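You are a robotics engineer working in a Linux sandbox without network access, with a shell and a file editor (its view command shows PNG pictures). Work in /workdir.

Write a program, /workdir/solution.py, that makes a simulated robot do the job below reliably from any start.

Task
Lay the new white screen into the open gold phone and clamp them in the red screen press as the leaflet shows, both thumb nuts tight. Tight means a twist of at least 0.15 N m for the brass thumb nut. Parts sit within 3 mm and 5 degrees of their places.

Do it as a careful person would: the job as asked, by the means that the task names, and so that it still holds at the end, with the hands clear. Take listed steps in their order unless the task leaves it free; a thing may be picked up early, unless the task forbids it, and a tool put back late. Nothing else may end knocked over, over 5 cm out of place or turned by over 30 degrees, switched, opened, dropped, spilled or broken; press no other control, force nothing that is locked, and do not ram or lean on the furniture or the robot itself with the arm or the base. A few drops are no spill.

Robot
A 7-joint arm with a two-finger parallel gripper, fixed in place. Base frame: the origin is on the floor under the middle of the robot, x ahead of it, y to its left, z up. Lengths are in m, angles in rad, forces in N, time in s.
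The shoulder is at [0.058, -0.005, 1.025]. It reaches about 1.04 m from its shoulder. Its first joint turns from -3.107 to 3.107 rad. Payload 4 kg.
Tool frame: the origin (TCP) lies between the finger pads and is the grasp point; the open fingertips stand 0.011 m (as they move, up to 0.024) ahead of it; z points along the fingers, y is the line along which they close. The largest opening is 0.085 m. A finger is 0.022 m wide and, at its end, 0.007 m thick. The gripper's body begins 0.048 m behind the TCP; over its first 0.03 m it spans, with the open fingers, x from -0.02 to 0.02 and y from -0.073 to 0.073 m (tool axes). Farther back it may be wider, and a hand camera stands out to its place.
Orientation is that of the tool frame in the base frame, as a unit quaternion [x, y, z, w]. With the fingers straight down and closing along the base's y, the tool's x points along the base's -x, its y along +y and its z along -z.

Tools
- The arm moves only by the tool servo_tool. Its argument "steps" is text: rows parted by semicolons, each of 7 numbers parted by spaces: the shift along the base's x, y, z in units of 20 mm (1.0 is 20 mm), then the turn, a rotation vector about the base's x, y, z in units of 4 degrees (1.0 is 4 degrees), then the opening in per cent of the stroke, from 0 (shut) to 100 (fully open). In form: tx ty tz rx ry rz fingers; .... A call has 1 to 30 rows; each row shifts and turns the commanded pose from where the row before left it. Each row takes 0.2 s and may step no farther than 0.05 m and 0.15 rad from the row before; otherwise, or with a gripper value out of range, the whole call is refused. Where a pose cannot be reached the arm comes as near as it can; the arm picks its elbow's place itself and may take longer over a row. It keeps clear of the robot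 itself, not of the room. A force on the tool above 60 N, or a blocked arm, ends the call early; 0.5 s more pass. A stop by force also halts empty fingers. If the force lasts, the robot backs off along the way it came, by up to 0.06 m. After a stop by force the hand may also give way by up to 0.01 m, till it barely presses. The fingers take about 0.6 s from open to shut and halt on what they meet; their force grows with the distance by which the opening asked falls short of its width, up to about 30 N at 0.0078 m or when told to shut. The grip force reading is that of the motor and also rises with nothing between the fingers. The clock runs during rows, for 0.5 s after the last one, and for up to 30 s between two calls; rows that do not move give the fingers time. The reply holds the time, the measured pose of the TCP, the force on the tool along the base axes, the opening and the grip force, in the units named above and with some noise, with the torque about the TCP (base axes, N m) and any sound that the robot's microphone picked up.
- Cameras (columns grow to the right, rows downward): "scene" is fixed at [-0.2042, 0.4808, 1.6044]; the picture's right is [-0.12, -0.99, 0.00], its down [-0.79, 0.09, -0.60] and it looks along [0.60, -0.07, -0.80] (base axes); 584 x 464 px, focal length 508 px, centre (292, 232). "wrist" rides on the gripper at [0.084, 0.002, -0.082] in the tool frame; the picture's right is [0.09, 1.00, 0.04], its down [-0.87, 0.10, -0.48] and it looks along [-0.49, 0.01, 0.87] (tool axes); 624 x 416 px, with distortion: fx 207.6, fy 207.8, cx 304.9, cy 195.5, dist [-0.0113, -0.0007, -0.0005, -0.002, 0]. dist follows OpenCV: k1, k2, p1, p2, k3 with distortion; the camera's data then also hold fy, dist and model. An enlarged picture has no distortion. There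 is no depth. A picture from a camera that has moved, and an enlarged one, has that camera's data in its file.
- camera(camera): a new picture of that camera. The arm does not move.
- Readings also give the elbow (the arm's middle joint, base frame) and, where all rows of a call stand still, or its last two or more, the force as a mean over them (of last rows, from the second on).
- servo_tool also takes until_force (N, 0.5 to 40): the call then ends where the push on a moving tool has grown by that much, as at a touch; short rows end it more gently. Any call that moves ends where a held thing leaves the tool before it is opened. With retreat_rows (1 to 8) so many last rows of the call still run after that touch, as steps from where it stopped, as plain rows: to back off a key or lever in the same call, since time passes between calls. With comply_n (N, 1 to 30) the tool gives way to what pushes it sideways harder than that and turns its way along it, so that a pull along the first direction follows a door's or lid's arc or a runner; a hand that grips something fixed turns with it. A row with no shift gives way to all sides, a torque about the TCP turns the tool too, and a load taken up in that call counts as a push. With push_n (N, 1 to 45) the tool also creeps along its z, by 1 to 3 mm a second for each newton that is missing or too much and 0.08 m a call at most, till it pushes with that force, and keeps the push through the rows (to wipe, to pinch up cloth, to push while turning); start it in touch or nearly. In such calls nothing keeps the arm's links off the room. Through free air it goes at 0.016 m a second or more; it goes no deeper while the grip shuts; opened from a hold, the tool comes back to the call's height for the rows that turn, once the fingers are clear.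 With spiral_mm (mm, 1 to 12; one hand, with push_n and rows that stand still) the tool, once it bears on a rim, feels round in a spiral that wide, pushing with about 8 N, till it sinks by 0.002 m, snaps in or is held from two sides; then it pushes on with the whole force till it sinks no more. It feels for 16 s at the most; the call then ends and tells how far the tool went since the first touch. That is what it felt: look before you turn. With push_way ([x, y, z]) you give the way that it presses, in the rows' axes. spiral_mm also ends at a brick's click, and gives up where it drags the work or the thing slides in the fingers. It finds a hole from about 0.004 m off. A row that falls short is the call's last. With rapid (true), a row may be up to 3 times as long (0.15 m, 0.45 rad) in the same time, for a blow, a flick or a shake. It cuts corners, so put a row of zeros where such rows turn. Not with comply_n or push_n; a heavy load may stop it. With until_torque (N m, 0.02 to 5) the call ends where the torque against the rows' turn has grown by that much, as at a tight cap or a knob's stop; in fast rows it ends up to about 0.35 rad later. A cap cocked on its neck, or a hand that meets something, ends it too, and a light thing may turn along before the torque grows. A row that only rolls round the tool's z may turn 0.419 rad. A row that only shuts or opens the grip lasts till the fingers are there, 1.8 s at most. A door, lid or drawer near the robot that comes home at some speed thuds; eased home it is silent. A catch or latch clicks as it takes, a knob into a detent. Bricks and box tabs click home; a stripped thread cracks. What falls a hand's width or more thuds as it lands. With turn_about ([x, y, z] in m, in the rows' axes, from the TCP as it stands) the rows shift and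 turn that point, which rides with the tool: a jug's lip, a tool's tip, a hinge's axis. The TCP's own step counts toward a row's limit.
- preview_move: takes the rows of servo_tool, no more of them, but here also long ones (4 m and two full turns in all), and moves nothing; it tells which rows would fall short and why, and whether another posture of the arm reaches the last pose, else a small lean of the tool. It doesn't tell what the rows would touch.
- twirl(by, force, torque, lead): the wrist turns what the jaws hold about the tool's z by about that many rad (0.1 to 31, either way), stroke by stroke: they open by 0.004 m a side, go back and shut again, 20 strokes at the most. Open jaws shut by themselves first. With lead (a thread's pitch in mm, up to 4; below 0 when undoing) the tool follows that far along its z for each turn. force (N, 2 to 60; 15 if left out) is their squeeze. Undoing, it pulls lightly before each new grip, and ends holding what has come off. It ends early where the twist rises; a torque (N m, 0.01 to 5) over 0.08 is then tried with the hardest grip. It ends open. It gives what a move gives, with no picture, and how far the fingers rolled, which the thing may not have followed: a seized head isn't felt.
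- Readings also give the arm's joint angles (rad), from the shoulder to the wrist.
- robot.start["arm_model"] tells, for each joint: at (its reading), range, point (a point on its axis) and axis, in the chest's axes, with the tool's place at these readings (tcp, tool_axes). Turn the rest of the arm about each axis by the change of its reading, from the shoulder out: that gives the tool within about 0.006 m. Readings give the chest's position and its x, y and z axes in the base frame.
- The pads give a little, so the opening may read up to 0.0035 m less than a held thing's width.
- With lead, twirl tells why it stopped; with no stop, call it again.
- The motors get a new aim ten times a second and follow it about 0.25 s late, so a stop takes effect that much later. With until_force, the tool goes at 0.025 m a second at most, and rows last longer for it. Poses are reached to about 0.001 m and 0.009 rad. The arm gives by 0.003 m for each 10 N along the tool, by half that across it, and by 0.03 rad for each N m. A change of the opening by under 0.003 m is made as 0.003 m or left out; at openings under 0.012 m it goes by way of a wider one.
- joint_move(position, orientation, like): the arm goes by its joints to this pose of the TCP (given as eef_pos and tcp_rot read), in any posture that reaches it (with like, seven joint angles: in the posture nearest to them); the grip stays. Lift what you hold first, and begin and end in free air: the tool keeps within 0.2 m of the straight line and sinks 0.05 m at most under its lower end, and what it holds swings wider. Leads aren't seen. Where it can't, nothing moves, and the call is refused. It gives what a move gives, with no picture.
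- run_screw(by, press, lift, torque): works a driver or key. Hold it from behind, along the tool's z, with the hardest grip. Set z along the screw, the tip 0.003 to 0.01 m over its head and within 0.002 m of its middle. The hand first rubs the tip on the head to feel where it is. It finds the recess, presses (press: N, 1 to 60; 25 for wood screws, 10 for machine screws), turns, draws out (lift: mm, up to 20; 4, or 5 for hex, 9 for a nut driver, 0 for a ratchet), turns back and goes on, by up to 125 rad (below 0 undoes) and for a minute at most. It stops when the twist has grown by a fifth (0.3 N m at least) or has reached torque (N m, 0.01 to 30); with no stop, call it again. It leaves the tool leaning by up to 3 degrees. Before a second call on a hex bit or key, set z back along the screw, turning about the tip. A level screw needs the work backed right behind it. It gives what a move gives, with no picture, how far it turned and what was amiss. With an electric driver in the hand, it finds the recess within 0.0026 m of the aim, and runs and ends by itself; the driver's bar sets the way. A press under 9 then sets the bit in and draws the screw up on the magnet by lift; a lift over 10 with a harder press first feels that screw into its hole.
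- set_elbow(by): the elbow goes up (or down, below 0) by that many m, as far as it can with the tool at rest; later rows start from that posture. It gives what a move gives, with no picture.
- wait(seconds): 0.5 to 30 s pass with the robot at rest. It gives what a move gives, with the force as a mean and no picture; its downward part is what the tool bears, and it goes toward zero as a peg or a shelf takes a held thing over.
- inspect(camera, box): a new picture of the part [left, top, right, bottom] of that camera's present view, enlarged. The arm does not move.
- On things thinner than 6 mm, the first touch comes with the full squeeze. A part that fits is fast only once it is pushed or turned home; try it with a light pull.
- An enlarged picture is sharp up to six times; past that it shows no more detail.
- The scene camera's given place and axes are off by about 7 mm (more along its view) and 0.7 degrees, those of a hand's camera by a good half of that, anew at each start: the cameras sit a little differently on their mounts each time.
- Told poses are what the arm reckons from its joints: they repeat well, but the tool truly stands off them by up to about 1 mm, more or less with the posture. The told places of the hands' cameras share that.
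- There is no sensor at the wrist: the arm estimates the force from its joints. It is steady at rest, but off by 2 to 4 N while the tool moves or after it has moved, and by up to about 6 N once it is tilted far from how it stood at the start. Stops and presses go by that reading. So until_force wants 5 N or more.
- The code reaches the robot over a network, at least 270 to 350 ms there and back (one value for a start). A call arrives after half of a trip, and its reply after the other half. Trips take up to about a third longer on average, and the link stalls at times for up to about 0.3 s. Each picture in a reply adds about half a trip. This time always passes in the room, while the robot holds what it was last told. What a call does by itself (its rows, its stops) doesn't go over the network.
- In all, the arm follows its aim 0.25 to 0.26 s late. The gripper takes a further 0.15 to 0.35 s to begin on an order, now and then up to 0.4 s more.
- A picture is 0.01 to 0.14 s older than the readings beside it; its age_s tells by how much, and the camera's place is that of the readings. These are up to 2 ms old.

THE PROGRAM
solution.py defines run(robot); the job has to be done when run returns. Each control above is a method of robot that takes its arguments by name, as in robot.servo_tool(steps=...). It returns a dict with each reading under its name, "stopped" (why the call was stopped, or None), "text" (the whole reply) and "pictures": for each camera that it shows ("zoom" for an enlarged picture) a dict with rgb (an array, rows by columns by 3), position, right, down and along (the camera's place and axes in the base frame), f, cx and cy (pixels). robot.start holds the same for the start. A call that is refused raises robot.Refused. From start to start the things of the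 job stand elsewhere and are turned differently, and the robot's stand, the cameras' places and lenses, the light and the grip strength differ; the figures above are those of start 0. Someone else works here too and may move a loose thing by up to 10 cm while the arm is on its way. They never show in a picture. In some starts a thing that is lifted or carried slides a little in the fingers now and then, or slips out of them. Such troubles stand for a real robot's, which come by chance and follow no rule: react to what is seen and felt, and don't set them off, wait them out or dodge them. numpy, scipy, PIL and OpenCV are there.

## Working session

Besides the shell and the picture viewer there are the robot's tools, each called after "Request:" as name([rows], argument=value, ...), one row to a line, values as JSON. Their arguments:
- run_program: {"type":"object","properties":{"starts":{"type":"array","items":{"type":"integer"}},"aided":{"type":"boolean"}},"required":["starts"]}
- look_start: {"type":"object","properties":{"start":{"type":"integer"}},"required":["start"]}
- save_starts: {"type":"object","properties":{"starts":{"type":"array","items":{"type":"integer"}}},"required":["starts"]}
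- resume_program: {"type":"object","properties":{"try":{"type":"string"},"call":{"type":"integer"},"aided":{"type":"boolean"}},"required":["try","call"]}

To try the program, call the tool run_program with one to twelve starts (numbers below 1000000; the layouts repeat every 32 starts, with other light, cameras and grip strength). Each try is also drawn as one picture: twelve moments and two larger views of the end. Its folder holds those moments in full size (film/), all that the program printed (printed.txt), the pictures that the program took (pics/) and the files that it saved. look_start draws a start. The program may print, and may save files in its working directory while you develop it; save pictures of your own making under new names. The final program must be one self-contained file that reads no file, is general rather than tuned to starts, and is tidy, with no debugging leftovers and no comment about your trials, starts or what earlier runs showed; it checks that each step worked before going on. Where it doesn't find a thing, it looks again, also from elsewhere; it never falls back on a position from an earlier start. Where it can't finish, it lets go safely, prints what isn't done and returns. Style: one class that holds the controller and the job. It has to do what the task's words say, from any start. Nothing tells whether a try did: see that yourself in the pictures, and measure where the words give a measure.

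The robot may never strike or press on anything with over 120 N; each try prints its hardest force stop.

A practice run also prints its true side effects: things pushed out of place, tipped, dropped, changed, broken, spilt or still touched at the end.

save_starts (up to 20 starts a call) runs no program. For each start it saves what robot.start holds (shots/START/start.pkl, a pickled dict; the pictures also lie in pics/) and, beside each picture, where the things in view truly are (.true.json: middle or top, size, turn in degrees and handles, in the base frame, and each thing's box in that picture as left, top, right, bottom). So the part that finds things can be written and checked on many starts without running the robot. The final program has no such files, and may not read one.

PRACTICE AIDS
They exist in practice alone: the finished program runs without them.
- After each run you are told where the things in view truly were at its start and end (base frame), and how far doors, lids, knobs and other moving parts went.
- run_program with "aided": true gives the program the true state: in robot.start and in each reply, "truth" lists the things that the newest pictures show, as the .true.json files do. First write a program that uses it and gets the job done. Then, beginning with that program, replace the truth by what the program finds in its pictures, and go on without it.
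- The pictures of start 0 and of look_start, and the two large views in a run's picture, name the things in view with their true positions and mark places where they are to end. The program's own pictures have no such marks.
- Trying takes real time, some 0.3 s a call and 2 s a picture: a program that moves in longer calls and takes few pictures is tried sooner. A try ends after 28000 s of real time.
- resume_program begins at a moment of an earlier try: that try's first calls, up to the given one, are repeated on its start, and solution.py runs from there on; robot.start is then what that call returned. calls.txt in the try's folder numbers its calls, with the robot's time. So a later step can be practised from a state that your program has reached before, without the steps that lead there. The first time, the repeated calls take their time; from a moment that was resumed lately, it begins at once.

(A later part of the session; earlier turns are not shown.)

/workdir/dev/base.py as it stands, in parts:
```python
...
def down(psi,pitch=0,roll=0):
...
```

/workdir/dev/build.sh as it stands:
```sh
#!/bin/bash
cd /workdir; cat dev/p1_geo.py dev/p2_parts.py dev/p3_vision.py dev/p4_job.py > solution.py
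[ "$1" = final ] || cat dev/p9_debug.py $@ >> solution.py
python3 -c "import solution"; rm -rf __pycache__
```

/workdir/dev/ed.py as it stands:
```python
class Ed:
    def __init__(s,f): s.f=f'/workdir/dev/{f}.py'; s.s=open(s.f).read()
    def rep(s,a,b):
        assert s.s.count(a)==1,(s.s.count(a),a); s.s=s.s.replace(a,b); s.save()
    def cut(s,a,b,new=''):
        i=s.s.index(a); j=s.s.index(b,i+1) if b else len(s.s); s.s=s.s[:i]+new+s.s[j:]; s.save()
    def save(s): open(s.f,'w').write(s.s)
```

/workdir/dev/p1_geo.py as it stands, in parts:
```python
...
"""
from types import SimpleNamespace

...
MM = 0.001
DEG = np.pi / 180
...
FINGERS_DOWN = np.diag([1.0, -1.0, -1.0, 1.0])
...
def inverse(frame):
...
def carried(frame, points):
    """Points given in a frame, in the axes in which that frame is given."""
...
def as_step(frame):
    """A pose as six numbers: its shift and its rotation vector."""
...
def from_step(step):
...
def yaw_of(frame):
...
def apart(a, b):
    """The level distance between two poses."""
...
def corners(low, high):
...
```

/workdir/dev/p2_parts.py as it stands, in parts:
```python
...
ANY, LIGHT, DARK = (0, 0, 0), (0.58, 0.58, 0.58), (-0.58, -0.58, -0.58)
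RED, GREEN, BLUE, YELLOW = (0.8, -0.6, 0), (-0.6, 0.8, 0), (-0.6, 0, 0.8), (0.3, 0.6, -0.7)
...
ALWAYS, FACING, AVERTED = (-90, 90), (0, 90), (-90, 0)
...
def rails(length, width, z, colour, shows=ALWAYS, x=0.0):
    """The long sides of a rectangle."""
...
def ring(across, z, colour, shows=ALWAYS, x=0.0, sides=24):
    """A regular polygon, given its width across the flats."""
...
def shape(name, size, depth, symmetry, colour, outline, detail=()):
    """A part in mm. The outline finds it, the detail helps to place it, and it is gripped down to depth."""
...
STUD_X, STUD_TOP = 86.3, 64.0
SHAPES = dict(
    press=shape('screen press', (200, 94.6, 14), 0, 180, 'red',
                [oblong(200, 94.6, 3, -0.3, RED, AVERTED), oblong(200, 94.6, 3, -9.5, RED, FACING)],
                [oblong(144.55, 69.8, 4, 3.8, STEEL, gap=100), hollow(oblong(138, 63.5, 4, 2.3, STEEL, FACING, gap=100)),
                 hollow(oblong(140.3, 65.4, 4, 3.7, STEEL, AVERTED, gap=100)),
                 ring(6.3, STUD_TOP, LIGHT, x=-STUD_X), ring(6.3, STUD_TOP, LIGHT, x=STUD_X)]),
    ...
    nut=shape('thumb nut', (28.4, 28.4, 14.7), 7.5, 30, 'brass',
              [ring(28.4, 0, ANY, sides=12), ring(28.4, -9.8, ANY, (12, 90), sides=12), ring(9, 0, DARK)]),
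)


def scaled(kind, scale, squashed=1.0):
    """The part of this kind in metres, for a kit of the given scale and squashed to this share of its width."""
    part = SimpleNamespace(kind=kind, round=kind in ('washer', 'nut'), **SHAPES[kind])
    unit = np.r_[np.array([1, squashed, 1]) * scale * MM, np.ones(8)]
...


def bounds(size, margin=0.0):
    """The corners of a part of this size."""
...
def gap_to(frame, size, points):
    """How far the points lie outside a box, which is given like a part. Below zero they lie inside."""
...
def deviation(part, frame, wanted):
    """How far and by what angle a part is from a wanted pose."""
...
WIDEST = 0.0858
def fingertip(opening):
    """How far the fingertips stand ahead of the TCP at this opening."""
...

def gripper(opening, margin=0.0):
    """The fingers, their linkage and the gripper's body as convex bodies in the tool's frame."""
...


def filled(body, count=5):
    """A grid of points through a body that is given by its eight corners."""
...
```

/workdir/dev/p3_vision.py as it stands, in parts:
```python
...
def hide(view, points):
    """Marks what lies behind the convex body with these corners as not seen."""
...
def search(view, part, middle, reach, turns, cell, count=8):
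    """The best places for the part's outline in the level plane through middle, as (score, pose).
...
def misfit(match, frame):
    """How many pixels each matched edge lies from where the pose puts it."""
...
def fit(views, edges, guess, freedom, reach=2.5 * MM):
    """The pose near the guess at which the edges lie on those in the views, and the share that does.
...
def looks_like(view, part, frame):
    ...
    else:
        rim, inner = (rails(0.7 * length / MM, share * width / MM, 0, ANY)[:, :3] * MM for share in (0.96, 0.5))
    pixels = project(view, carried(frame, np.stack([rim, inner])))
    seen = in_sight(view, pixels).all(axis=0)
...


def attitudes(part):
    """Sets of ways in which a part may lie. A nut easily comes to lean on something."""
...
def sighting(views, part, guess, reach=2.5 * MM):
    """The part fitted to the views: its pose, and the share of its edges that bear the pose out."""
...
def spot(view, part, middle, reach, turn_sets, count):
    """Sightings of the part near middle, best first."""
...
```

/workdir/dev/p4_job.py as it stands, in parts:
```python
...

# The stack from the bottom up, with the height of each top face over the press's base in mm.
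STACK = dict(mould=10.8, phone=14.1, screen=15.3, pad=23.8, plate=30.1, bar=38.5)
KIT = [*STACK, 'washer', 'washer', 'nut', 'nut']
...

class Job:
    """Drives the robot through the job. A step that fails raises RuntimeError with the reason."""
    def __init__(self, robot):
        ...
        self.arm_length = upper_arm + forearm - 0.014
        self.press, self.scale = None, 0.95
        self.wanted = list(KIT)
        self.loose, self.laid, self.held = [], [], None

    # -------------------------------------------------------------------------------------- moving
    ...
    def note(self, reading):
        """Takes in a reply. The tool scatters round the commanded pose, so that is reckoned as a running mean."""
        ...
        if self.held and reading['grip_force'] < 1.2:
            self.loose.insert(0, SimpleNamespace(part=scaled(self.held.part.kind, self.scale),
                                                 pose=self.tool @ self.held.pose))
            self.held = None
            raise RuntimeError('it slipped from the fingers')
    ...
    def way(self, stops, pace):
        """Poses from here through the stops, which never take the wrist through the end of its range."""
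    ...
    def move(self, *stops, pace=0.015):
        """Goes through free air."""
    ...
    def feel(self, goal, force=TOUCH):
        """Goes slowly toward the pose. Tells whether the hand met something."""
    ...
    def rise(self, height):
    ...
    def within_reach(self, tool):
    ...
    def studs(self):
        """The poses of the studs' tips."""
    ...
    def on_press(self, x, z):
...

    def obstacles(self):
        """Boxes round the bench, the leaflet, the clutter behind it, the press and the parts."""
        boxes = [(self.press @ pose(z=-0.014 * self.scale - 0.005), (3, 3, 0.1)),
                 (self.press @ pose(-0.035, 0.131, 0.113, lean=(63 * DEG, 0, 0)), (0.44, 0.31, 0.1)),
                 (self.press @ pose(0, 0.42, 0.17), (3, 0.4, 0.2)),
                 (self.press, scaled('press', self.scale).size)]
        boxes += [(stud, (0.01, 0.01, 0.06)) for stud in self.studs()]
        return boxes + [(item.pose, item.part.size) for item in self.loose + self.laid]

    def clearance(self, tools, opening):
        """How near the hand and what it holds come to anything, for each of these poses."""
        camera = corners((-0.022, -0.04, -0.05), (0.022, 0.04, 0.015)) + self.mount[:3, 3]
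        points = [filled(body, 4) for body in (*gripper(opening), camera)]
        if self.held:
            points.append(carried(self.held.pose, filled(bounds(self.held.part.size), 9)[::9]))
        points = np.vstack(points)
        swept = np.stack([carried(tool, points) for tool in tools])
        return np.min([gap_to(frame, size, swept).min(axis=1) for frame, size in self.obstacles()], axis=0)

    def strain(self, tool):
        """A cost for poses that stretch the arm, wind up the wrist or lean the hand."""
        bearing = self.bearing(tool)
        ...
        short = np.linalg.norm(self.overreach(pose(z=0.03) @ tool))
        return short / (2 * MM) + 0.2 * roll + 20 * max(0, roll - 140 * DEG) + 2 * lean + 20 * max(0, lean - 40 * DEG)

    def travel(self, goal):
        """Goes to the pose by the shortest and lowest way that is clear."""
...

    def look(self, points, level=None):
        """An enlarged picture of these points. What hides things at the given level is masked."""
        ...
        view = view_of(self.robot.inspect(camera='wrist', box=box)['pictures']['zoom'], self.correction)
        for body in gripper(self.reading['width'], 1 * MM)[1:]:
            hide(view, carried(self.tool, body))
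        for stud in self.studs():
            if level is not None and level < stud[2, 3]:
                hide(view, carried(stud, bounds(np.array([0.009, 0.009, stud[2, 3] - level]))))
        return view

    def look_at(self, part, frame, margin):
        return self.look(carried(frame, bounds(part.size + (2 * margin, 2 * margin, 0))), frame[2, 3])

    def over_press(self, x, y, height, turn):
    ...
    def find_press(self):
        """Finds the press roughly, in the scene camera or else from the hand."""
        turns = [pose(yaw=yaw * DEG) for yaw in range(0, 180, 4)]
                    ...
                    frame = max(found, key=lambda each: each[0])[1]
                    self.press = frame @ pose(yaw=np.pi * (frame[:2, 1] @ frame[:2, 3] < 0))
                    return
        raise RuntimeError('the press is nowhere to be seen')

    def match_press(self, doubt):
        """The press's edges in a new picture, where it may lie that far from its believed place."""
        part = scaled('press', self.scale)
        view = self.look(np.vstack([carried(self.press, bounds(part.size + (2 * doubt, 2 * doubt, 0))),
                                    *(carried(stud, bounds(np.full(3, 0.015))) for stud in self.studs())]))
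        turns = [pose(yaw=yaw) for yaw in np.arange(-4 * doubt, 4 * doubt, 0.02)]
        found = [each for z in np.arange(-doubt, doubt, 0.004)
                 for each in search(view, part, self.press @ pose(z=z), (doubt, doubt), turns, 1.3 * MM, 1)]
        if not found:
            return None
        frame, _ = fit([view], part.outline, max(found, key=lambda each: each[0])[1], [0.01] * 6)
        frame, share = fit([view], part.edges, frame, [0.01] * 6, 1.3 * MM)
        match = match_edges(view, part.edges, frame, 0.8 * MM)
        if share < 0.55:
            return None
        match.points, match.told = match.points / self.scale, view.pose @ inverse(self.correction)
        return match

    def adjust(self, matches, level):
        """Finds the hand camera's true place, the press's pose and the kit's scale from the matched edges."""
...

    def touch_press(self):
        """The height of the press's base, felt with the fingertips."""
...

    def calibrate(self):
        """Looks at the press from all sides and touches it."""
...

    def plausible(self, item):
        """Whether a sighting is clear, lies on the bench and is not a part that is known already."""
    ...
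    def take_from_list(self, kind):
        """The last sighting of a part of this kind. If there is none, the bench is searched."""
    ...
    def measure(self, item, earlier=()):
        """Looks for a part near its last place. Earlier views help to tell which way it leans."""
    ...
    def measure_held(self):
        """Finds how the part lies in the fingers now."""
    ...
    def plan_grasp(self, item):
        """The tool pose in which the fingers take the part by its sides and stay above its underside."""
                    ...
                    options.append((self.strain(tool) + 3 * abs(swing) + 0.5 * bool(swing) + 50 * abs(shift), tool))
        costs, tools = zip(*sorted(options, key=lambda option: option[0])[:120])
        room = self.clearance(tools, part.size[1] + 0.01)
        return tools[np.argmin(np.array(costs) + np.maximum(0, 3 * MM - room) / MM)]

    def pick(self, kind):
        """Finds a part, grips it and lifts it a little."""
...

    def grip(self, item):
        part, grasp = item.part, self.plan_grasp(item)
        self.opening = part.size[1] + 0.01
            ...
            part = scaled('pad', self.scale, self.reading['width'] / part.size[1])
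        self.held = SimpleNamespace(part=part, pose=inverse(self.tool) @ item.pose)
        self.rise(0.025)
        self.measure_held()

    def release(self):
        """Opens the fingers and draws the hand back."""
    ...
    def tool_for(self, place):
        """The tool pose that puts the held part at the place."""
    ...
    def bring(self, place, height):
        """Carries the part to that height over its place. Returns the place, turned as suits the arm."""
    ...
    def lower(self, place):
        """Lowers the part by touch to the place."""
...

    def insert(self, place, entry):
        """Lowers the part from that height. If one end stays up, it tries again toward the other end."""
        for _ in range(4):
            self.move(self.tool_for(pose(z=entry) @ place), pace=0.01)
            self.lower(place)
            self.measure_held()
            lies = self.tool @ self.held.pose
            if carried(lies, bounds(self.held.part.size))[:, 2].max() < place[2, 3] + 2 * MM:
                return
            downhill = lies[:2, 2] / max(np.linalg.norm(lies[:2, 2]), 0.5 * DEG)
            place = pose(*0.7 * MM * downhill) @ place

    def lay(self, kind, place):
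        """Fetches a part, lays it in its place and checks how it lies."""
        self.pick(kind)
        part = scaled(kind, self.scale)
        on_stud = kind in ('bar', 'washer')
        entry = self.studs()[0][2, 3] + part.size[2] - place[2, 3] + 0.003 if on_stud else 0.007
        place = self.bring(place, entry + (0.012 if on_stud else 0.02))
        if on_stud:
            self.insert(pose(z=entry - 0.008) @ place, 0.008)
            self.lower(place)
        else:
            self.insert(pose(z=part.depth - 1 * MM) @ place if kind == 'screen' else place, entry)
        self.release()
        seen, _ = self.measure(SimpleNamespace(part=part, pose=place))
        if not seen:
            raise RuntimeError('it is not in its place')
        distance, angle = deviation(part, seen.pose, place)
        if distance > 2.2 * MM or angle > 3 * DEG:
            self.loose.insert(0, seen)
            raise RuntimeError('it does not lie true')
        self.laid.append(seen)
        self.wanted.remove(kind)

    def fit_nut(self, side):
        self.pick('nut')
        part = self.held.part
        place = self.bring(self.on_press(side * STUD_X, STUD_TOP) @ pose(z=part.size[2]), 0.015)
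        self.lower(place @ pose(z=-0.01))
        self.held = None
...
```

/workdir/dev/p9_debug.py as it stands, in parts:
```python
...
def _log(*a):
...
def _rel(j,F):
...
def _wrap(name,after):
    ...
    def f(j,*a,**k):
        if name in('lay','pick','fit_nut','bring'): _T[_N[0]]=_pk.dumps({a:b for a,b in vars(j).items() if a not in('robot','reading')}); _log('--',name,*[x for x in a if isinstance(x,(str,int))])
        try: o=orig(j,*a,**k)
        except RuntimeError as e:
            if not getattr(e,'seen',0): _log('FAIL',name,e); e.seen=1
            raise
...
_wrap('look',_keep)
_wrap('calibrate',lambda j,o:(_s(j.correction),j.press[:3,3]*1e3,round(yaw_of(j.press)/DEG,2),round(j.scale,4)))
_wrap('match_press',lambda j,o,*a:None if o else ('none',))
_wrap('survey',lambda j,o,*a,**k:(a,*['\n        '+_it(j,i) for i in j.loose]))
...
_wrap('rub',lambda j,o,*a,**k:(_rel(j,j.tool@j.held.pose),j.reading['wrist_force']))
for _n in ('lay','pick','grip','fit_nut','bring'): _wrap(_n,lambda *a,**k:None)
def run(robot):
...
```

```bash
cd /workdir && cat > /tmp/e.py <<'E'
import sys; sys.path.insert(0,'/workdir/dev')
from ed import Ed
e=Ed('p2_parts')
e.rep("""ring(9, 0, DARK)]),
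)""","""ring(9, 0, DARK)]),
    cap=shape('bottle cap', (37.3, 37.3, 16), 0, 15, 'blue',
              [ring(37.3, 0, BLUE, AVERTED), ring(37.3, -16, BLUE, FACING)]),
)""")
e.rep("round=kind in ('washer', 'nut')","round=kind in ('washer', 'nut', 'cap')")
e.cut("def gripper(","def filled(",'''def fingers(opening, margin=0.0):
    """The fingers and their linkage as convex bodies in the tool's frame."""
    tip, inner = fingertip(opening) + margin, opening / 2 - margin
    outer, side = opening / 2 + 0.007 + margin, 0.011 + margin
    pad = corners((-side, inner, tip - 0.007), (side, outer, tip))
    finger = corners((-side, inner, tip - 0.036), (side, outer + 0.006, tip - 0.006))
    knuckle = corners((-side - 0.003, inner, tip - 0.05), (side + 0.003, outer + 0.008, tip - 0.034))
    knuckle[[2, 6], 1] += 0.018
    linkage = corners((-side - 0.009, 0, -0.085), (side + 0.009, outer + 0.026, tip - 0.05))
    linkage[[2, 6], 1], linkage[[1, 5], 1] = 0.073, inner
    return [piece * (1, way, 1) for piece in (pad, finger, knuckle, linkage) for way in (-1, 1)]


def wrist(lens):
    """The gripper's body, the camera with its bracket and the wrist's lug as bodies in the tool's frame."""
    return [corners((-0.042, -0.04, -0.2), (0.037, 0.04, -0.085)),
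            corners((-0.045, -0.02, -0.04), (0.01, 0.02, 0.002)) + lens,
            corners((0.03, -0.046, -0.172), (0.067, 0.046, -0.147))]


''')
e=Ed('p3_vision')
e.rep("""        rim, inner = (rails(0.7 * length / MM, share * width / MM, 0, ANY)[:, :3] * MM for share in (0.96, 0.5))
""","""        shares = 0.96, 0.8 if part.kind == 'press' else 0.5
        rim, inner = (rails(0.7 * length / MM, share * width / MM, 0, ANY)[:, :3] * MM for share in shares)
""")
e=Ed('p4_job')
e.cut("# The stack from the bottom up","class Job",'''# The parts in the leaflet's order, each with the x and z of its place on the press in mm.
PLAN = [('mould', 0, 10.8), ('phone', 0, 14.1), ('screen', 0, 15.3), ('pad', 0, 23.8), ('plate', 0, 30.1),
        ('bar', 0, 38.5), ('washer', -STUD_X, 43.8), ('washer', STUD_X, 43.8),
        ('nut', -STUD_X, 66.8), ('nut', STUD_X, 66.8)]
NUT_SEAT = 58.6  # mm, the z of a nut that is down on its washer
PITCH = 1.25  # mm
TWIST, LEAST_TWIST = 0.3, 0.2  # N m
SQUEEZE = dict(mould=0.003, screen=0.006)
WORKING_HEIGHT = 0.78
BOTTLE_HEIGHT, BOTTLE_RADIUS = 0.175, 0.034
TOUCH = 6.0  # N
TRIES = 6


''')
e.rep("""        self.press, self.scale = None, 0.95
        self.wanted = list(KIT)
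        self.loose, self.laid, self.held = [], [], None
""","""        self.press, self.bench, self.bottles, self.scale = None, None, [], 0.95
        self.loose, self.laid, self.held, self.homes = [], [], None, {}
        self.press_known = self.stack_in_doubt = self.tight = False
""")
e.rep("""            self.loose.insert(0, SimpleNamespace(part=scaled(self.held.part.kind, self.scale),
                                                 pose=self.tool @ self.held.pose))
""","")
e.cut("    def obstacles(self)","    def strain(",'''    def obstacles(self):
        """The bench, the leaflet, the clutter behind it, the press and the parts, as boxes with a margin."""
        boxes = [(self.bench, (3, 3, 0.1), 0),
                 (self.bench @ pose(-0.035, 0.131, 0.132, lean=(63 * DEG, 0, 0)), (0.44, 0.31, 0.1), 0),
                 (self.bench @ pose(0, 0.42, 0.19), (3, 0.4, 0.2), 0),
                 (self.press, scaled('press', self.scale).size, 0)]
        boxes += [(top @ pose(z=-0.03), (0, 0, BOTTLE_HEIGHT), BOTTLE_RADIUS + 0.01) for top in self.bottles]
        boxes += [(stud, (0.01, 0.01, 0.06), 0) for stud in self.studs()]
        return boxes + [(item.pose, item.part.size, 0) for item in self.loose + self.laid]

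    def clearance(self, tools, opening):
        """How near the hand and what it holds come to anything, for each of these poses."""
        points = [filled(body, 4) for body in fingers(opening) + wrist(self.mount[:3, 3])]
        if self.held:
            points.append(carried(self.held.pose, filled(bounds(self.held.part.size), 9)[::9]))
        points = np.vstack(points)
        swept = np.stack([carried(tool, points) for tool in tools])
        gaps = [gap_to(frame, size, swept).min(axis=1) - margin for frame, size, margin in self.obstacles()]
        return np.min(gaps, axis=0)

''')
e.rep("        return short / (2 * MM) + 0.2 * roll + 20 * max(0, roll - 140 * DEG) + 2 * lean + 20 * max(0, lean - 40 * DEG)",
      "        return short / (2 * MM) + 0.2 * roll + 40 * max(0, roll - 140 * DEG) + 2 * lean + 20 * max(0, lean - 40 * DEG)")
e.rep("""        for body in gripper(self.reading['width'], 1 * MM)[1:]:
            hide(view, carried(self.tool, body))
        for stud in self.studs():
            if level is not None and level < stud[2, 3]:
                hide(view, carried(stud, bounds(np.array([0.009, 0.009, stud[2, 3] - level]))))
        return view

    def look_at(self, part, frame, margin):
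        return self.look(carried(frame, bounds(part.size + (2 * margin, 2 * margin, 0))), frame[2, 3])
""","""        for body in fingers(self.reading['width'], 1 * MM):
            hide(view, carried(self.tool, body))
        in_hand = [SimpleNamespace(part=self.held.part, pose=self.tool @ self.held.pose)] if self.held else []
        for item in self.laid + in_hand:
            if item.pose[2, 3] > level + 5 * MM:
                hide(view, carried(item.pose, bounds(item.part.size, 1 * MM)))
        return view

    def look_at(self, part, frame, margin):
        view = self.look(carried(frame, bounds(part.size + (2 * margin, 2 * margin, 0))), frame[2, 3])
        for stud in self.studs():
            if stud[2, 3] > frame[2, 3]:
                hide(view, carried(stud, bounds(np.array([0.009, 0.009, (stud - frame)[2, 3]]))))
        return view
""")
e.rep("def look(self, points, level=None):","def look(self, points, level):")
e.rep("""                    self.press = frame @ pose(yaw=np.pi * (frame[:2, 1] @ frame[:2, 3] < 0))
                    return
""","""                    return frame @ pose(yaw=np.pi * (frame[:2, 1] @ frame[:2, 3] < 0))
""")
e.rep('"""Finds the press roughly, in the scene camera or else from the hand."""','"""The rough pose of the press, seen by the scene camera or else from the hand."""')
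e.rep("""        view = self.look(np.vstack([carried(self.press, bounds(part.size + (2 * doubt, 2 * doubt, 0))),
                                    *(carried(stud, bounds(np.full(3, 0.015))) for stud in self.studs())]))
""","""        tips = [carried(stud, bounds(np.full(3, 0.015))) for stud in self.studs()]
        base = carried(self.press, bounds(part.size + (2 * doubt, 2 * doubt, 0)))
        view = self.look(np.vstack([base, *tips]), self.press[2, 3])
""")
e.cut("    def adjust(self","    def touch_press(",'''    def adjust(self, matches):
        """Finds the hand camera's true place, the press's pose and the kit's scale from the matched edges."""
        guess = np.r_[as_step(self.correction), self.scale, self.press[:3, 3], yaw_of(self.press)]
        usual, give = (guess[:7], 1e-6) if self.calibrated else (np.r_[[0] * 6, 0.95], np.r_[[0.005] * 6, 0.05])

        def errors(numbers):
            correction, press = from_step(numbers[:6]), pose(*numbers[7:])
            press[:3, :3] *= numbers[6]
            for match in matches:
                match.view.pose = match.told @ correction
                match.error = misfit(match, press) * match.weight
            edges = np.concatenate([match.error for match in matches])
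            felt = 0 if self.level is None else (numbers[9] - self.level) / 1e-5
            return np.r_[edges / (1 + (edges / 0.5) ** 2) ** 0.25, (numbers[:7] - usual) / give, felt]

        numbers = least_squares(errors, guess, x_scale=0.01, max_nfev=60).x
        self.correction, self.scale = from_step(numbers[:6]), numbers[6]
        self.set_press(pose(*numbers[7:]))

    def set_press(self, frame):
        """Notes where the press stands, with all that lies on it. Its first place also marks out the bench."""
        for item in self.laid:
            item.pose = frame @ inverse(self.press) @ item.pose
        self.press = frame
        if not self.calibrated:
            self.bench = frame @ pose(z=-0.014 * self.scale - 0.005)

''')
e.rep("""        self.press, self.bench, self.bottles, self.scale = None, None, [], 0.95
""","""        self.press = self.bench = self.level = None
        self.bottles, self.scale = [], 0.95
""")
e.rep("self.press_known = self.stack_in_doubt","self.calibrated = self.press_known = self.stack_in_doubt")
e.cut("    def calibrate(self","    def plausible(",'''    def measure_press(self):
        """Looks at the press from all sides. The first time it is also touched, and calibrates the camera."""
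        self.set_press(self.find_press())
        stations = [(0, -0.04, 0.2, 90), (0.03, -0.03, 0.11, 180), (0, -0.04, 0.11, 90), (-0.03, -0.03, 0.11, 0)]
        matches = []
        for x, y, height, turn in stations + [(0, 0, 0.05, 0), (0, 0, 0.05, 180)] * (not self.calibrated):
            if height < 0.1 and self.level is None:
                self.level = self.touch_press()
                self.adjust(matches)
            self.opening = WIDEST
            self.travel(self.over_press(x, y, height, turn))
            matches.append(self.match_press((0.05, 0.025, 0.012)[min(len(matches), 2)]))
            self.adjust(matches)
        if min(np.mean(abs(match.error) < 3 * match.slack) for match in matches) < 0.75:
            raise RuntimeError('the pictures of it do not agree')
        if not self.calibrated:
            self.find_bottles()
        self.calibrated = self.press_known = True

    def check_press(self, place):
        """Makes sure that the press still stands under the place, and follows it if it has crept."""
        part = scaled('press', self.scale)
        view = self.look_at(part, self.press, 0.008)
        frame, _ = fit([view], part.outline, self.press, (0.01, 0.01, 1e-6, 1e-6, 1e-6, 0.05), 5 * MM)
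        shares = [fit([view], part.outline[part.outline[:, axis] != 0], frame, [0.001] * 6, MM)[1] for axis in (3, 4)]
        if min(shares) < 0.1:
            self.press_known = False
            raise RuntimeError('the press has been moved')
        if min(shares) > 0.3 and apart(frame @ inverse(self.press) @ place, place) > 1.3 * MM:
            self.set_press(frame)

    def aim_camera(self, x, y, height, lean=0.0):
        """Holds the hand camera over this point of the bench, looking down."""
        self.opening = WIDEST
        camera = self.bench @ pose(x, y, height, lean=(lean, 0, 0)) @ FINGERS_DOWN
        self.travel(self.within_reach(camera @ inverse(self.mount)))

    def find_bottles(self):
        """Looks for bottles beside the leaflet, where they may stand in the hand's way."""
        self.aim_camera(0.33, 0, 0.42, 20 * DEG)
        part, middle = scaled('cap', 1.0), self.bench @ pose(0.35, 0.16, BOTTLE_HEIGHT)
        found = spot(self.look_at(part, middle, 0.15), part, middle, (0.15, 0.15), attitudes(part), 6)
        self.bottles = [pose(*each.pose[:2, 3], middle[2, 3]) for each in found]

    def survey(self, thorough=False):
        """Looks down along the bench and notes where the parts lie that are still wanted."""
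        wanted = [kind for kind, *_ in PLAN[len(self.laid):]]
        stations = (-0.38, -0.13, 0.13, 0.38) if thorough else (-0.27, 0, 0.29)
        feet = (0.007, 0.027, 0.047, 0.064) if thorough else (0.008,)
        reach = (0.2, 0.2) if thorough else (0.2, 0.15)
        side, found = np.copysign(1, (inverse(self.bench) @ self.tool)[0, 3]), []
        for x in sorted(stations, key=lambda station: -side * station):
            self.aim_camera(x, -0.1 if thorough else -0.06, 0.32)
            middle = self.bench @ pose(x, -0.015)
            view = self.look(carried(middle, bounds(2 * np.r_[reach, 0], 0.02)), np.inf)
            for part in (scaled(kind, self.scale) for kind in dict.fromkeys(wanted)):
                for foot in feet:
                    found += spot(view, part, middle @ pose(z=foot + part.size[2]), reach, attitudes(part), 25)
        self.loose = []
        for item in sorted(found, key=lambda each: -each.share):
            missing = wanted.count(item.part.kind) - sum(other.part.kind == item.part.kind for other in self.loose)
            if missing and self.plausible(item):
                self.loose.append(item)

''')
e.rep("""        if not found:
            return None
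        frame, _ = fit([view], part.outline, max(found, key=lambda each: each[0])[1], [0.01] * 6)
""","""        _, frame = max(found, key=lambda each: each[0], default=(0, self.press))
        frame, _ = fit([view], part.outline, frame, [0.01] * 6)
""")
e.rep("""        if share < 0.55:
            return None
""","""        if share < 0.5:
            raise RuntimeError('it is not where it seemed to be')
""")
e.rep("""        costs, tools = zip(*sorted(options, key=lambda option: option[0])[:120])
""","""        costs, tools = zip(*options)
""")
e.cut("    def pick(self","    def grip(",'''    def approach(self, kind):
        """Finds a part of this kind and measures it from close above."""
        item, views = self.take_from_list(kind), []
        part = item.part
        for _ in range(6):
            self.opening = part.size[1] + 0.024
            self.travel(self.plan_grasp(item) @ pose(z=-0.022 if views else -0.06))
            seen, view = self.measure(item, views[-1:])
            if not seen:
                self.survey()
                item, views = self.take_from_list(kind), []
                continue
            distance, angle = deviation(part, seen.pose, item.pose)
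            item = seen
            if views and distance < 4 * MM and angle < 8 * DEG:
                return item
            views.append(view)
        raise RuntimeError('it could not be measured')

''')
e.rep("""    def grip(self, item):
""","""    def pick(self, item):
        \"\"\"Grips the part and lifts it a little.\"\"\"
""")
e.rep("""        self.rise(0.025)
        self.measure_held()
""","""        on_stud = any(gap_to(item.pose, part.size, (*stud[:2, 3], item.pose[2, 3])) < 3 * MM for stud in self.studs())
        self.rise(self.over_studs(part, item.pose) + 0.005 if on_stud else 0.025)
        self.measure_held()

    def over_studs(self, part, frame):
        \"\"\"How far a part has to be lifted from this pose to be above the studs.\"\"\"
        return (self.studs()[0] - frame)[2, 3] + part.size[2]
""")
e.cut("    def insert(self",None,'''    def insert(self, place, entry):
        """Lowers the part from that height. If one end stays up, it tries again toward the other end."""
        for _ in range(4):
            self.move(self.tool_for(pose(z=entry) @ place), pace=0.01)
            self.lower(place)
            self.measure_held()
            lies = self.tool @ self.held.pose
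            if carried(lies, bounds(self.held.part.size))[:, 2].max() < place[2, 3] + 2 * MM:
                return
            downhill = lies[:2, 2] / max(np.linalg.norm(lies[:2, 2]), 0.5 * DEG)
            place = pose(*0.7 * MM * downhill) @ place
        raise RuntimeError('it does not go down into its place')

    def put(self, x, z):
        """Lays the held part at this place on the press and lets go."""
        part, place = self.held.part, self.on_press(x, z)
        on_stud = part.round or part.kind == 'bar'
        place = self.bring(place, self.over_studs(part, place) + 0.015 if on_stud else 0.027)
        place_on_press = inverse(self.press) @ place
        self.check_press(place)
        place = self.press @ place_on_press
        if on_stud:
            self.insert(pose(z=self.over_studs(part, place) - 0.005) @ place, 0.008)
            self.lower(place)
        else:
            # The fingertips stand out below the screen and come down on the phone's rim first.
            self.insert(pose(z=part.depth - 1 * MM) @ place if part.kind == 'screen' else place, 0.007)
        self.release()

    def let_go(self):
        """Frees the hand after a failed step. What it holds goes back where it was found, or else straight down."""
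        home = self.homes.get(self.held.step) if self.held else None
        with suppress(RuntimeError, self.robot.Refused):
            if self.held:
                self.rise(0.04)
                self.travel(self.tool_for(pose(z=0.02) @ home))
        with suppress(RuntimeError, self.robot.Refused):
            if self.held:
                self.feel(pose(z=(self.bench - self.aim)[2, 3]) @ self.aim)
        with suppress(RuntimeError, self.robot.Refused):
            self.release()

    # --------------------------------------------------------------------------------------- steps

    def lies_true(self, item, step):
        distance, angle = deviation(item.part, item.pose, self.on_press(*PLAN[step][1:]))
        return distance < 2.4 * MM and angle < 3 * DEG

    def check_stack(self):
        """Makes sure that the part laid last has not been knocked out of its place."""
        aside = self.press @ pose(0, -0.085, 0.06, yaw_of(inverse(self.press) @ self.tool @ self.held.pose))
        self.travel(self.tool_for(aside))
        top = self.laid.pop()
        seen, _ = self.measure(top)
        if not seen or not self.lies_true(seen, len(self.laid)):
            self.loose.insert(0, seen or top)
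            raise RuntimeError(f'the {top.part.name} under it has to be looked at again')
        self.laid.append(seen)

    def lay_next(self):
        """Fetches the next part, lays it in its place and checks how it lies."""
        step = len(self.laid)
        kind, x, z = PLAN[step]
        item = self.approach(kind)
        if not self.lies_true(item, step):
            self.homes.setdefault(step, item.pose)
            self.pick(item)
            if self.stack_in_doubt and self.laid and not item.part.round:
                self.check_stack()
            self.put(x, z)
            item, _ = self.measure(SimpleNamespace(part=item.part, pose=self.on_press(x, z)))
            if not item:
                raise RuntimeError('it is not in its place')
            if not self.lies_true(item, step):
                self.loose.insert(0, item)
                raise RuntimeError('it does not lie true')
        self.laid.append(item)
        self.stack_in_doubt = False

    def gap_under(self, nut):
        """How far a nut still stands above its washer."""
        return (nut.pose - self.on_press(0, NUT_SEAT))[2, 3]

    def turn_nut(self, nut, angle):
        """Screws a nut on by that angle at the most. Tells whether it came tight."""
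        part, gap = nut.part, self.gap_under(nut)
        stud = min(self.studs(), key=lambda each: apart(each, nut.pose))
        height = (nut.pose - stud)[2, 3] - part.depth + fingertip(part.size[1])
        grasp = stud @ pose(z=height, yaw=150 * DEG) @ FINGERS_DOWN
        self.opening = part.size[1] + 0.014
        self.travel(grasp @ pose(z=-0.025))
        self.check_press(stud)
        self.move(grasp, pace=0.01)
        reply = self.robot.twirl(by=float(angle), force=15, torque=TWIST, lead=PITCH)
        self.note(reply)
        self.release()
        expected = pose(z=-reply['fingers rolled'] / (2 * np.pi) * PITCH * MM) @ nut.pose
        seen = sighting([self.look_at(part, expected, 0.012)], part, expected)
        if seen.share < 0.6 or apart(seen.pose, stud) > 4 * MM:
            raise RuntimeError('a nut cannot be made out on its stud')
        nut.pose = seen.pose
        if not reply['stopped']:
            return False
        slipping = re.search(r'at about ([\\d.]+) N m', reply['stopped'])
        if 'torque asked for' not in reply['stopped'] and not (slipping and float(slipping[1]) >= LEAST_TWIST):
            raise RuntimeError(reply['stopped'])
        if self.gap_under(nut) > 2.5 * MM:
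            raise RuntimeError('a nut jams above its washer')
        return True

    def tighten(self):
        """Runs both nuts down and then tightens them in turn, so that the bar stays level."""
        nuts = self.laid[-2:]
        for nut in nuts[::-1] * 5:
            turns = (self.gap_under(nut) / MM - 0.8) / PITCH
            if turns > 0.5:
                self.turn_nut(nut, min(2 * np.pi * turns, 16))
        tight_in_a_row = 0
        for nut in nuts * 8:
            tight_in_a_row = tight_in_a_row + 1 if self.turn_nut(nut, np.pi) else 0
            if tight_in_a_row == 3:
                self.tight = True
                return
        raise RuntimeError('they do not come tight')

    def steps_left(self):
        """What is still to do, in words and as a method."""
        steps = [('measuring the screen press', self.measure_press)] * (not self.press_known)
        for kind, x, _ in PLAN[len(self.laid):]:
            side = '' if not x else 'left ' if x < 0 else 'right '
            steps.append((f"laying the {side}{SHAPES[kind]['name']}", self.lay_next))
        return steps + [('tightening the thumb nuts', self.tighten)] * (not self.tight)

    def run(self):
        failed = []
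        while self.steps_left() and failed.count(self.steps_left()[0][0]) < TRIES:
            words, step = self.steps_left()[0]
            try:
                step()
            except (RuntimeError, ValueError, cv2.error, self.robot.Refused) as trouble:
                print(f'Trouble in {words}: {trouble}.')
                failed.append(words)
                self.stack_in_doubt = True
                self.let_go()
        with suppress(RuntimeError, self.robot.Refused):
            self.rise(0.1)
        left = ', '.join(words for words, _ in self.steps_left())
        print(f'Not done: {left}.' if left else 'Done: all parts are in the press and both nuts are tight.')


def run(robot):
    Job(robot).run()
''')
e.rep("self.held = SimpleNamespace(part=part, pose=inverse(self.tool) @ item.pose)","home = self.homes.setdefault(len(self.laid), item.pose)\n        self.held = SimpleNamespace(part=part, pose=inverse(self.tool) @ item.pose, home=home)")
e.rep("            self.homes.setdefault(step, item.pose)\n","")
e.rep("        home = self.homes.get(self.held.step) if self.held else None\n","")
e.rep("pose(z=0.02) @ home)","pose(z=0.02) @ self.held.home)")
e.rep("part, gap = nut.part, self.gap_under(nut)","part = nut.part")
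e=Ed('p1_geo')
e.rep("from types import SimpleNamespace","import re\nfrom contextlib import suppress\nfrom types import SimpleNamespace")
e=Ed('p9_debug')
e.rep("if name in('lay','pick','fit_nut','bring'):","if name in('lay_next','tighten','put','let_go'):")
e.rep("_log('--',name,*[x for x in a if isinstance(x,(str,int))])","_log('--',name,PLAN[len(j.laid)][0] if name=='lay_next' else '') if name!='put' else 0")
e.rep("""        except RuntimeError as e:
            if not getattr(e,'seen',0): _log('FAIL',name,e); e.seen=1""","""        except Exception as e:
            if not getattr(e,'seen',0): _log('FAIL',name,e if isinstance(e,RuntimeError) else _tb.format_exc()); e.seen=1""")
e.rep("_wrap('calibrate',lambda j,o:(","_wrap('measure_press',lambda j,o:([_rel(j,b)[:2] for b in j.bottles],")
e.rep("_wrap('match_press',lambda j,o,*a:None if o else ('none',))","""_wrap('adjust',lambda j,o,m:([round(float(np.mean(abs(x.error)<3*x.slack)),2) for x in m],) if len(m)==6 else None)
def _cp(j,o,place):
    v=SimpleNamespace(**_V[-1]); v.rgb=v.rgb.astype(np.float32); part=scaled('press',j.scale)
    F,_=fit([v],part.outline,v.press,(0.01,0.01,1e-6,1e-6,1e-6,0.05),5*MM); _V[-1]['fits'].append(('press',F))
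    return _rel(SimpleNamespace(press=v.press),F)[[0,1,5]],f'd{apart(F@inverse(v.press)@place,place)*1e3:.1f}',[round(float(fit([v],part.outline[part.outline[:,a]!=0],F,[.001]*6,MM)[1]),2) for a in (3,4)],'MOVED'*(not np.allclose(v.press,j.press))
_wrap('check_press',_cp)
def _tn(j,o,nut,a): _V[-1]['fits'].append(('nut',nut.pose)); return _rel(j,nut.pose),f'gap {j.gap_under(nut)*1e3:.1f}',o
_wrap('turn_nut',_tn)""")
e.rep("('lay','pick','grip','fit_nut','bring')","('lay_next','approach','pick','put','tighten','let_go','travel','move')")
E
python3 /tmp/e.py && dev/build.sh
```

```text
(no output)
```

Request:
run_program(starts=[17,4,9,13], aided=true)

```text
start 17: the program ran to its end; ended at 988 s after 328 calls; force stops 0; side effects: none; picture: runs/026_start17/film.png
truly, at the start (base frame, m): green silicone mould middle [0.31, 0.569, 0.779], turned 48.0 degrees; open gold phone middle [0.592, 0.299, 0.778], turned 45.0 degrees; new white screen middle [0.182, 0.68, 0.776], turned 20.0 degrees; blue foam pad middle [0.531, 0.354, 0.779], turned -119.0 degrees; silver pressure plate middle [0.249, 0.623, 0.777], turned -139.0 degrees; yellow cross bar middle [0.383, 0.425, 0.779], turned -42.0 degrees; white washer middle [0.665, 0.301, 0.777], turned -47.0 degrees; white washer middle [0.698, 0.27, 0.777], turned -26.0 degrees; brass thumb nut middle [0.639, 0.207, 0.775], turned 169.0 degrees; brass thumb nut middle [0.808, 0.274, 0.769], turned 82.0 degrees; long black board middle [0.422, 0.468, 0.768], turned -42.0 degrees; red screen press middle [0.441, 0.49, 0.806], turned -42.0 degrees
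truly, at the end (base frame, m): green silicone mould middle [0.442, 0.49, 0.787], turned 138.0 degrees; open gold phone middle [0.442, 0.49, 0.792], turned -42.0 degrees; blue foam pad middle [0.442, 0.491, 0.8], turned -42.0 degrees; silver pressure plate middle [0.442, 0.49, 0.807], turned 138.0 degrees; yellow cross bar middle [0.442, 0.49, 0.814], turned -42.0 degrees; white washer middle [0.38, 0.546, 0.821], turned -21.0 degrees; white washer middle [0.504, 0.435, 0.821], turned -24.0 degrees; brass thumb nut middle [0.504, 0.434, 0.831], turned -11.0 degrees; brass thumb nut middle [0.379, 0.546, 0.831], turned 6.0 degrees; leaflet middle [0.523, 0.633, 0.895], turned -42.0 degrees; red screen press middle [0.441, 0.49, 0.806], turned -42.0 degrees; long black board middle [0.422, 0.468, 0.768], turned -42.0 degrees; white phone middle [0.289, 0.83, 0.766], turned 48.0 degrees; UV lamp start key middle [0.784, 0.628, 0.843], slid to -0.0 (shut 0.0, open 0.001)
truly, parts that move: UV lamp start key slides from 0 (shut) to 1 (open) mm: -0 at the start, -0 to -0 on the way, -0 at the end; ultrasonic bath start key slides from 0 (shut) to 1 (open) mm: -0 at the start, -0 to -0 on the way, -0 at the end; warming plate dial turns from 0 (shut) to 180 (open) degrees: 100.7 at the start, 100.7 to 100.7 on the way, 100.7 at the end; warming plate switch turns from -14 (shut) to 14 (open) degrees: -14 at the start, -14 to -14 on the way, -14 at the end; ultrasonic bath lid turns from 0 (shut) to 105 (open) degrees: -0 at the start, -0 to -0 on the way, -0 at the end
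Done: all parts are in the press and both nuts are tight.

start 4: the program ran to its end; ended at 2763 s after 841 calls; force stops 0; side effects: none; picture: runs/026_start4/film.png
truly, at the start (base frame, m): green silicone mould middle [0.359, 0.429, 0.787], turned 47.0 degrees; open gold phone middle [0.648, 0.153, 0.785], turned 53.0 degrees; new white screen middle [0.228, 0.554, 0.783], turned -109.0 degrees; blue foam pad middle [0.595, 0.198, 0.786], turned -126.0 degrees; silver pressure plate middle [0.297, 0.488, 0.785], turned -142.0 degrees; yellow cross bar middle [0.453, 0.264, 0.786], turned -30.0 degrees; white washer middle [0.724, 0.138, 0.785], turned 120.0 degrees; white washer middle [0.757, 0.107, 0.785], turned -55.0 degrees; brass thumb nut middle [0.674, 0.012, 0.779], turned -52.0 degrees; brass thumb nut middle [0.783, 0.191, 0.776], turned -85.0 degrees; long black board middle [0.474, 0.321, 0.776], turned -43.0 degrees; red screen press middle [0.494, 0.342, 0.81], turned -43.0 degrees
truly, at the end (base frame, m): green silicone mould middle [0.494, 0.342, 0.793], turned -43.0 degrees; open gold phone middle [0.494, 0.342, 0.798], turned -43.0 degrees; new white screen middle [0.494, 0.342, 0.801], turned -43.0 degrees; blue foam pad middle [0.511, 0.271, 0.796], turned 149.0 degrees; silver pressure plate middle [0.297, 0.488, 0.785], turned -142.0 degrees; yellow cross bar middle [0.453, 0.264, 0.786], turned -31.0 degrees; white washer middle [0.724, 0.138, 0.785], turned 120.0 degrees; white washer middle [0.757, 0.107, 0.785], turned -55.0 degrees; brass thumb nut middle [0.674, 0.012, 0.779], turned -52.0 degrees; brass thumb nut middle [0.783, 0.191, 0.776], turned -85.0 degrees; water bottle cap middle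 [0.928, 0.218, 0.937], turned -21.0 degrees
truly, parts that move: ultrasonic bath start key slides from 0 (shut) to 1 (open) mm: -0 at the start, -0 to -0 on the way, -0 at the end; UV lamp start key slides from 0 (shut) to 1 (open) mm: -0 at the start, -0 to -0 on the way, -0 at the end; warming plate switch turns from -14 (shut) to 14 (open) degrees: -14 at the start, -14 to -14 on the way, -14 at the end; warming plate dial turns from 0 (shut) to 180 (open) degrees: 86.1 at the start, 86.1 to 86.1 on the way, 86.1 at the end; white phone side key slides from 0 (shut) to 1 (open) mm: -0 at the start, -0 to -0 on the way, -0 at the end
Trouble in laying the foam pad: it slipped from the fingers.
Trouble in laying the foam pad: it could not be measured.
Trouble in laying the foam pad: it could not be measured.
Trouble in laying the foam pad: it could not be measured.
Trouble in laying the foam pad: it could not be measured.
Trouble in laying the foam pad: it could not be measured.
Not done: laying the foam pad, laying the pressure plate, laying the cross bar, laying the left washer, laying the right washer, laying the left thumb nut, laying the right thumb nut, tightening the thumb nuts.

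start 9: the program ran to its end; ended at 632 s after 342 calls; force stops 0; side effects: none; picture: runs/026_start9/film.png
truly, at the start (base frame, m): green silicone mould middle [0.233, 0.488, 0.783], turned 51.0 degrees; open gold phone middle [0.564, 0.219, 0.782], turned 78.0 degrees; new white screen middle [0.094, 0.6, 0.78], turned 38.0 degrees; blue foam pad middle [0.176, 0.555, 0.783], turned -124.0 degrees; silver pressure plate middle [0.481, 0.286, 0.781], turned 66.0 degrees; yellow cross bar middle [0.319, 0.342, 0.783], turned -39.0 degrees; white washer middle [0.623, 0.218, 0.781], turned 135.0 degrees; white washer middle [0.655, 0.192, 0.781], turned -29.0 degrees; brass thumb nut middle [0.707, 0.212, 0.777], turned -157.0 degrees; brass thumb nut middle [0.262, 0.322, 0.774], turned -99.0 degrees
truly, at the end (base frame, m): green silicone mould middle [0.374, 0.41, 0.792], turned 140.0 degrees; open gold phone middle [0.374, 0.41, 0.797], turned -39.0 degrees; new white screen middle [0.374, 0.41, 0.8], turned -39.0 degrees; blue foam pad middle [0.374, 0.411, 0.806], turned -39.0 degrees; silver pressure plate middle [0.374, 0.41, 0.813], turned 141.0 degrees; yellow cross bar middle [0.375, 0.41, 0.821], turned -39.0 degrees; white washer middle [0.307, 0.465, 0.828], turned 141.0 degrees; white washer middle [0.654, 0.192, 0.781], turned -29.0 degrees; brass thumb nut middle [0.706, 0.213, 0.777], turned -163.0 degrees; brass thumb nut middle [0.262, 0.322, 0.774], turned -99.0 degrees; water bottle cap middle [0.843, 0.328, 0.933], turned -21.0 degrees; water bottle middle [0.843, 0.328, 0.852], turned -21.0 degrees; screen cloth middle [0.708, 0.388, 0.767], its own corners [[0.601, 0.375, 0.767], [0.718, 0.285, 0.767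], [0.811, 0.398, 0.767], [0.695, 0.489, 0.767]], 100% lying open; red screen press middle [0.374, 0.41, 0.811], turned -39.0 degrees; long black board middle [0.356, 0.387, 0.772], turned -39.0 degrees; ultrasonic bath lid middle [0.904, 0.515, 0.879], turned to -0.0 degrees (shut 0.0, open 105.0)
truly, parts that move: UV lamp start key slides from 0 (shut) to 1 (open) mm: -0 at the start, -0 to -0 on the way, -0 at the end; UV lamp drawer slides from 0 (shut) to 153 (open) mm: 0 at the start, 0 to 0 on the way, 0 at the end; ultrasonic bath start key slides from 0 (shut) to 1 (open) mm: -0 at the start, -0 to -0 on the way, -0 at the end; warming plate dial turns from 0 (shut) to 180 (open) degrees: 142.3 at the start, 142.3 to 142.3 on the way, 142.3 at the end; warming plate switch turns from -14 (shut) to 14 (open) degrees: -14 at the start, -14 to -14 on the way, -14 at the end; ultrasonic bath lid turns from 0 (shut) to 105 (open) degrees: -0 at the start, -0 to -0 on the way, -0 at the end
Trouble in laying the right washer: it cannot be made out in the fingers.
Trouble in laying the right washer: it cannot be made out in the fingers.
Trouble in laying the right washer: it cannot be made out in the fingers.
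Trouble in laying the right washer: it cannot be made out in the fingers.
Trouble in laying the right washer: it cannot be made out in the fingers.
Trouble in laying the right washer: it cannot be made out in the fingers.
Not done: laying the right washer, laying the left thumb nut, laying the right thumb nut, tightening the thumb nuts.

start 13: the program ran to its end; ended at 1284 s after 504 calls; force stops 0; side effects: none; picture: runs/026_start13/film.png
truly, at the start (base frame, m): green silicone mould middle [0.387, 0.486, 0.772], turned 39.0 degrees; open gold phone middle [0.628, 0.193, 0.77], turned 62.0 degrees; new white screen middle [0.286, 0.615, 0.768], turned -145.0 degrees; blue foam pad middle [0.562, 0.262, 0.771], turned 31.0 degrees; silver pressure plate middle [0.33, 0.551, 0.77], turned -154.0 degrees; yellow cross bar middle [0.426, 0.341, 0.771], turned 140.0 degrees; white washer middle [0.693, 0.165, 0.769], turned -49.0 degrees; white washer middle [0.718, 0.131, 0.769], turned 120.0 degrees; brass thumb nut middle [0.697, -0.002, 0.761], turned 141.0 degrees; brass thumb nut middle [0.824, 0.139, 0.761], turned -90.0 degrees; long black board middle [0.481, 0.37, 0.761], turned -51.0 degrees; red screen press middle [0.503, 0.387, 0.794], turned -51.0 degrees; leaflet middle [0.607, 0.516, 0.887], turned -51.0 degrees
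truly, at the end (base frame, m): green silicone mould middle [0.503, 0.387, 0.778], turned 128.0 degrees; open gold phone middle [0.503, 0.387, 0.782], turned -52.0 degrees; blue foam pad middle [0.503, 0.386, 0.789], turned -52.0 degrees; silver pressure plate middle [0.503, 0.386, 0.796], turned 128.0 degrees; yellow cross bar middle [0.503, 0.387, 0.802], turned 128.0 degrees; white washer middle [0.55, 0.327, 0.808], turned -58.0 degrees; white washer middle [0.455, 0.446, 0.808], turned 120.0 degrees; brass thumb nut middle [0.55, 0.327, 0.817], turned -63.0 degrees; brass thumb nut middle [0.455, 0.447, 0.817], turned 28.0 degrees; red screen press middle [0.503, 0.387, 0.794], turned -51.0 degrees; long black board middle [0.481, 0.37, 0.761], turned -51.0 degrees; leaflet middle [0.607, 0.516, 0.887], turned -51.0 degrees; screen cloth middle [0.826, 0.298, 0.755], its own corners [[0.719, 0.307, 0.755], [0.814, 0.195, 0.755], [0.929, 0.287, 0.755], [0.833, 0.4, 0.755]], 100% lying open; UV lamp start key middle [0.87, 0.45, 0.83], slid to -0.0 (shut 0.0, open 0.001); water bottle cap middle [0.942, 0.229, 0.921], turned -72.0 degrees; UV lamp drawer middle [0.86, 0.544, 0.772], slid to 0.0 (shut 0.0, open 0.153)
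truly, parts that move: UV lamp start key slides from 0 (shut) to 1 (open) mm: -0 at the start, -0 to -0 on the way, -0 at the end; UV lamp drawer slides from 0 (shut) to 153 (open) mm: 0 at the start, 0 to 0 on the way, 0 at the end; ultrasonic bath start key slides from 0 (shut) to 1 (open) mm: -0 at the start, -0 to -0 on the way, -0 at the end; warming plate dial turns from 0 (shut) to 180 (open) degrees: 48.4 at the start, 48.4 to 48.4 on the way, 48.4 at the end; warming plate switch turns from -14 (shut) to 14 (open) degrees: -14 at the start, -14 to -14 on the way, -14 at the end; ultrasonic bath lid turns from 0 (shut) to 105 (open) degrees: -0 at the start, -0 to -0 on the way, -0 at the end
Trouble in laying the right washer: it cannot be made out in the fingers.
Trouble in laying the right washer: it cannot be made out in the fingers.
Trouble in laying the right washer: it cannot be made out in the fingers.
Trouble in laying the right washer: it cannot be made out in the fingers.
Trouble in laying the right washer: it cannot be made out in the fingers.
Done: all parts are in the press and both nuts are tight.
```

```bash
cd /workdir; sed -n '/lay_next pad/,$p' runs/026_start4/dbg.txt | cut -c1-170 | awk '/^      \./{n++; if(n<6||n>11) next} /^        [a-z]/ && !/pad/ {next} {print}' | head -24; grep -v '^      \.' runs/026_start9/dbg.txt | grep -m1 -B7 FAIL; grep FAIL runs/026_start13/dbg.txt | head -2
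```

```text
[92] -- lay_next pad
[94] measure pad [172.6 -35.7   1.8  -0.3   0.   96.8] q1.00
[96] measure pad [172.5 -35.7   2.2  -0.3  -0.1  96.8] q1.00
      .100 servo_tool  t183.4 p[594.7 198.4 806. ] F[-0.5, -0.4, 1.8] M[-0.08, -0.1, -0.03] w44.8 g6.8 j7 0.105
      .101 servo_tool  t185.1 p[594.1 198.5 830.3] F[-0.4, -0.7, -0.8] M[-0.07, -0.15, 0.01] w44.8 g6.6 j7 0.122
[102] measure_held pad [-0.8 -0.   6.3  0.1  0.1 -0. ] q1.00 w44.8/44.8
      .103 servo_tool  t189.9 p[493.9 313.3 892.4] F[0.3, -0.4, 0.3] M[-0.05, -0.08, -0.18] w41.4 g0.1 j7 -1.438
[103]    > stopped in row 16: the held thing left the tool; the commanded pose is now the measured one | 
[103] FAIL move it slipped from the fingers
[103] -- let_go 
      .104 servo_tool  t191.6 p[494.  313.3 892.4] F[0.5, -0.4, 0.0] M[-0.05, -0.07, -0.18] w52.9 g0.0 j7 -1.436
      .105 servo_tool  t193.3 p[493.6 313.2 917.8] F[0.0, -1.2, -0.7] M[0.05, -0.08, -0.21] w52.9 g0.1 j7 -1.422
[105] -- lay_next pad
      .106 servo_tool  t196.8 p[629.9  64.7 981.9] F[-1.2, 0.5, 0.6] M[-0.13, -0.32, -0.04] w85.1 g0.0 j7 0.314
[111] survey (False,) 
[119] survey (True,) 
        pad [-350.1   98.4   59.2   -3.1   -0.3  179.8] q0.99 
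[121] measure None
[127] survey () 
[133] survey (False,) 
[141] survey (True,) 
        pad [-349.7   98.2   58.7   -3.    -0.2  179.8] q0.95
[143] measure None
[149] survey () 
[177] -- lay_next washer
[179] measure washer [355.   10.3  -1.3   0.2  -0.1  39.5] q1.00
[181] measure washer [355.1  10.2  -2.   -0.    0.   39.5] q1.00
[187] measure_held washer [ -0.5   0.1   4.5   0.2  -0.1 -15.1] q0.96 w23.6/23.4
[189] measure_held washer [ -0.5   0.1   4.4   0.4  -0.3 -15.1] q0.73 w23.6/23.4
[191] check_press [ 0.1  0.6 -0. ] d0.6 [0.78, 1.0] 
[193] feel [87.4 -0.5 62.1 -0.  -0.2 45.1] False [-1.9, 1.0, 1.4]
[194] FAIL measure_held it cannot be made out in the fingers
[191] FAIL measure_held it cannot be made out in the fingers
[219] FAIL measure_held it cannot be made out in the fingers
```

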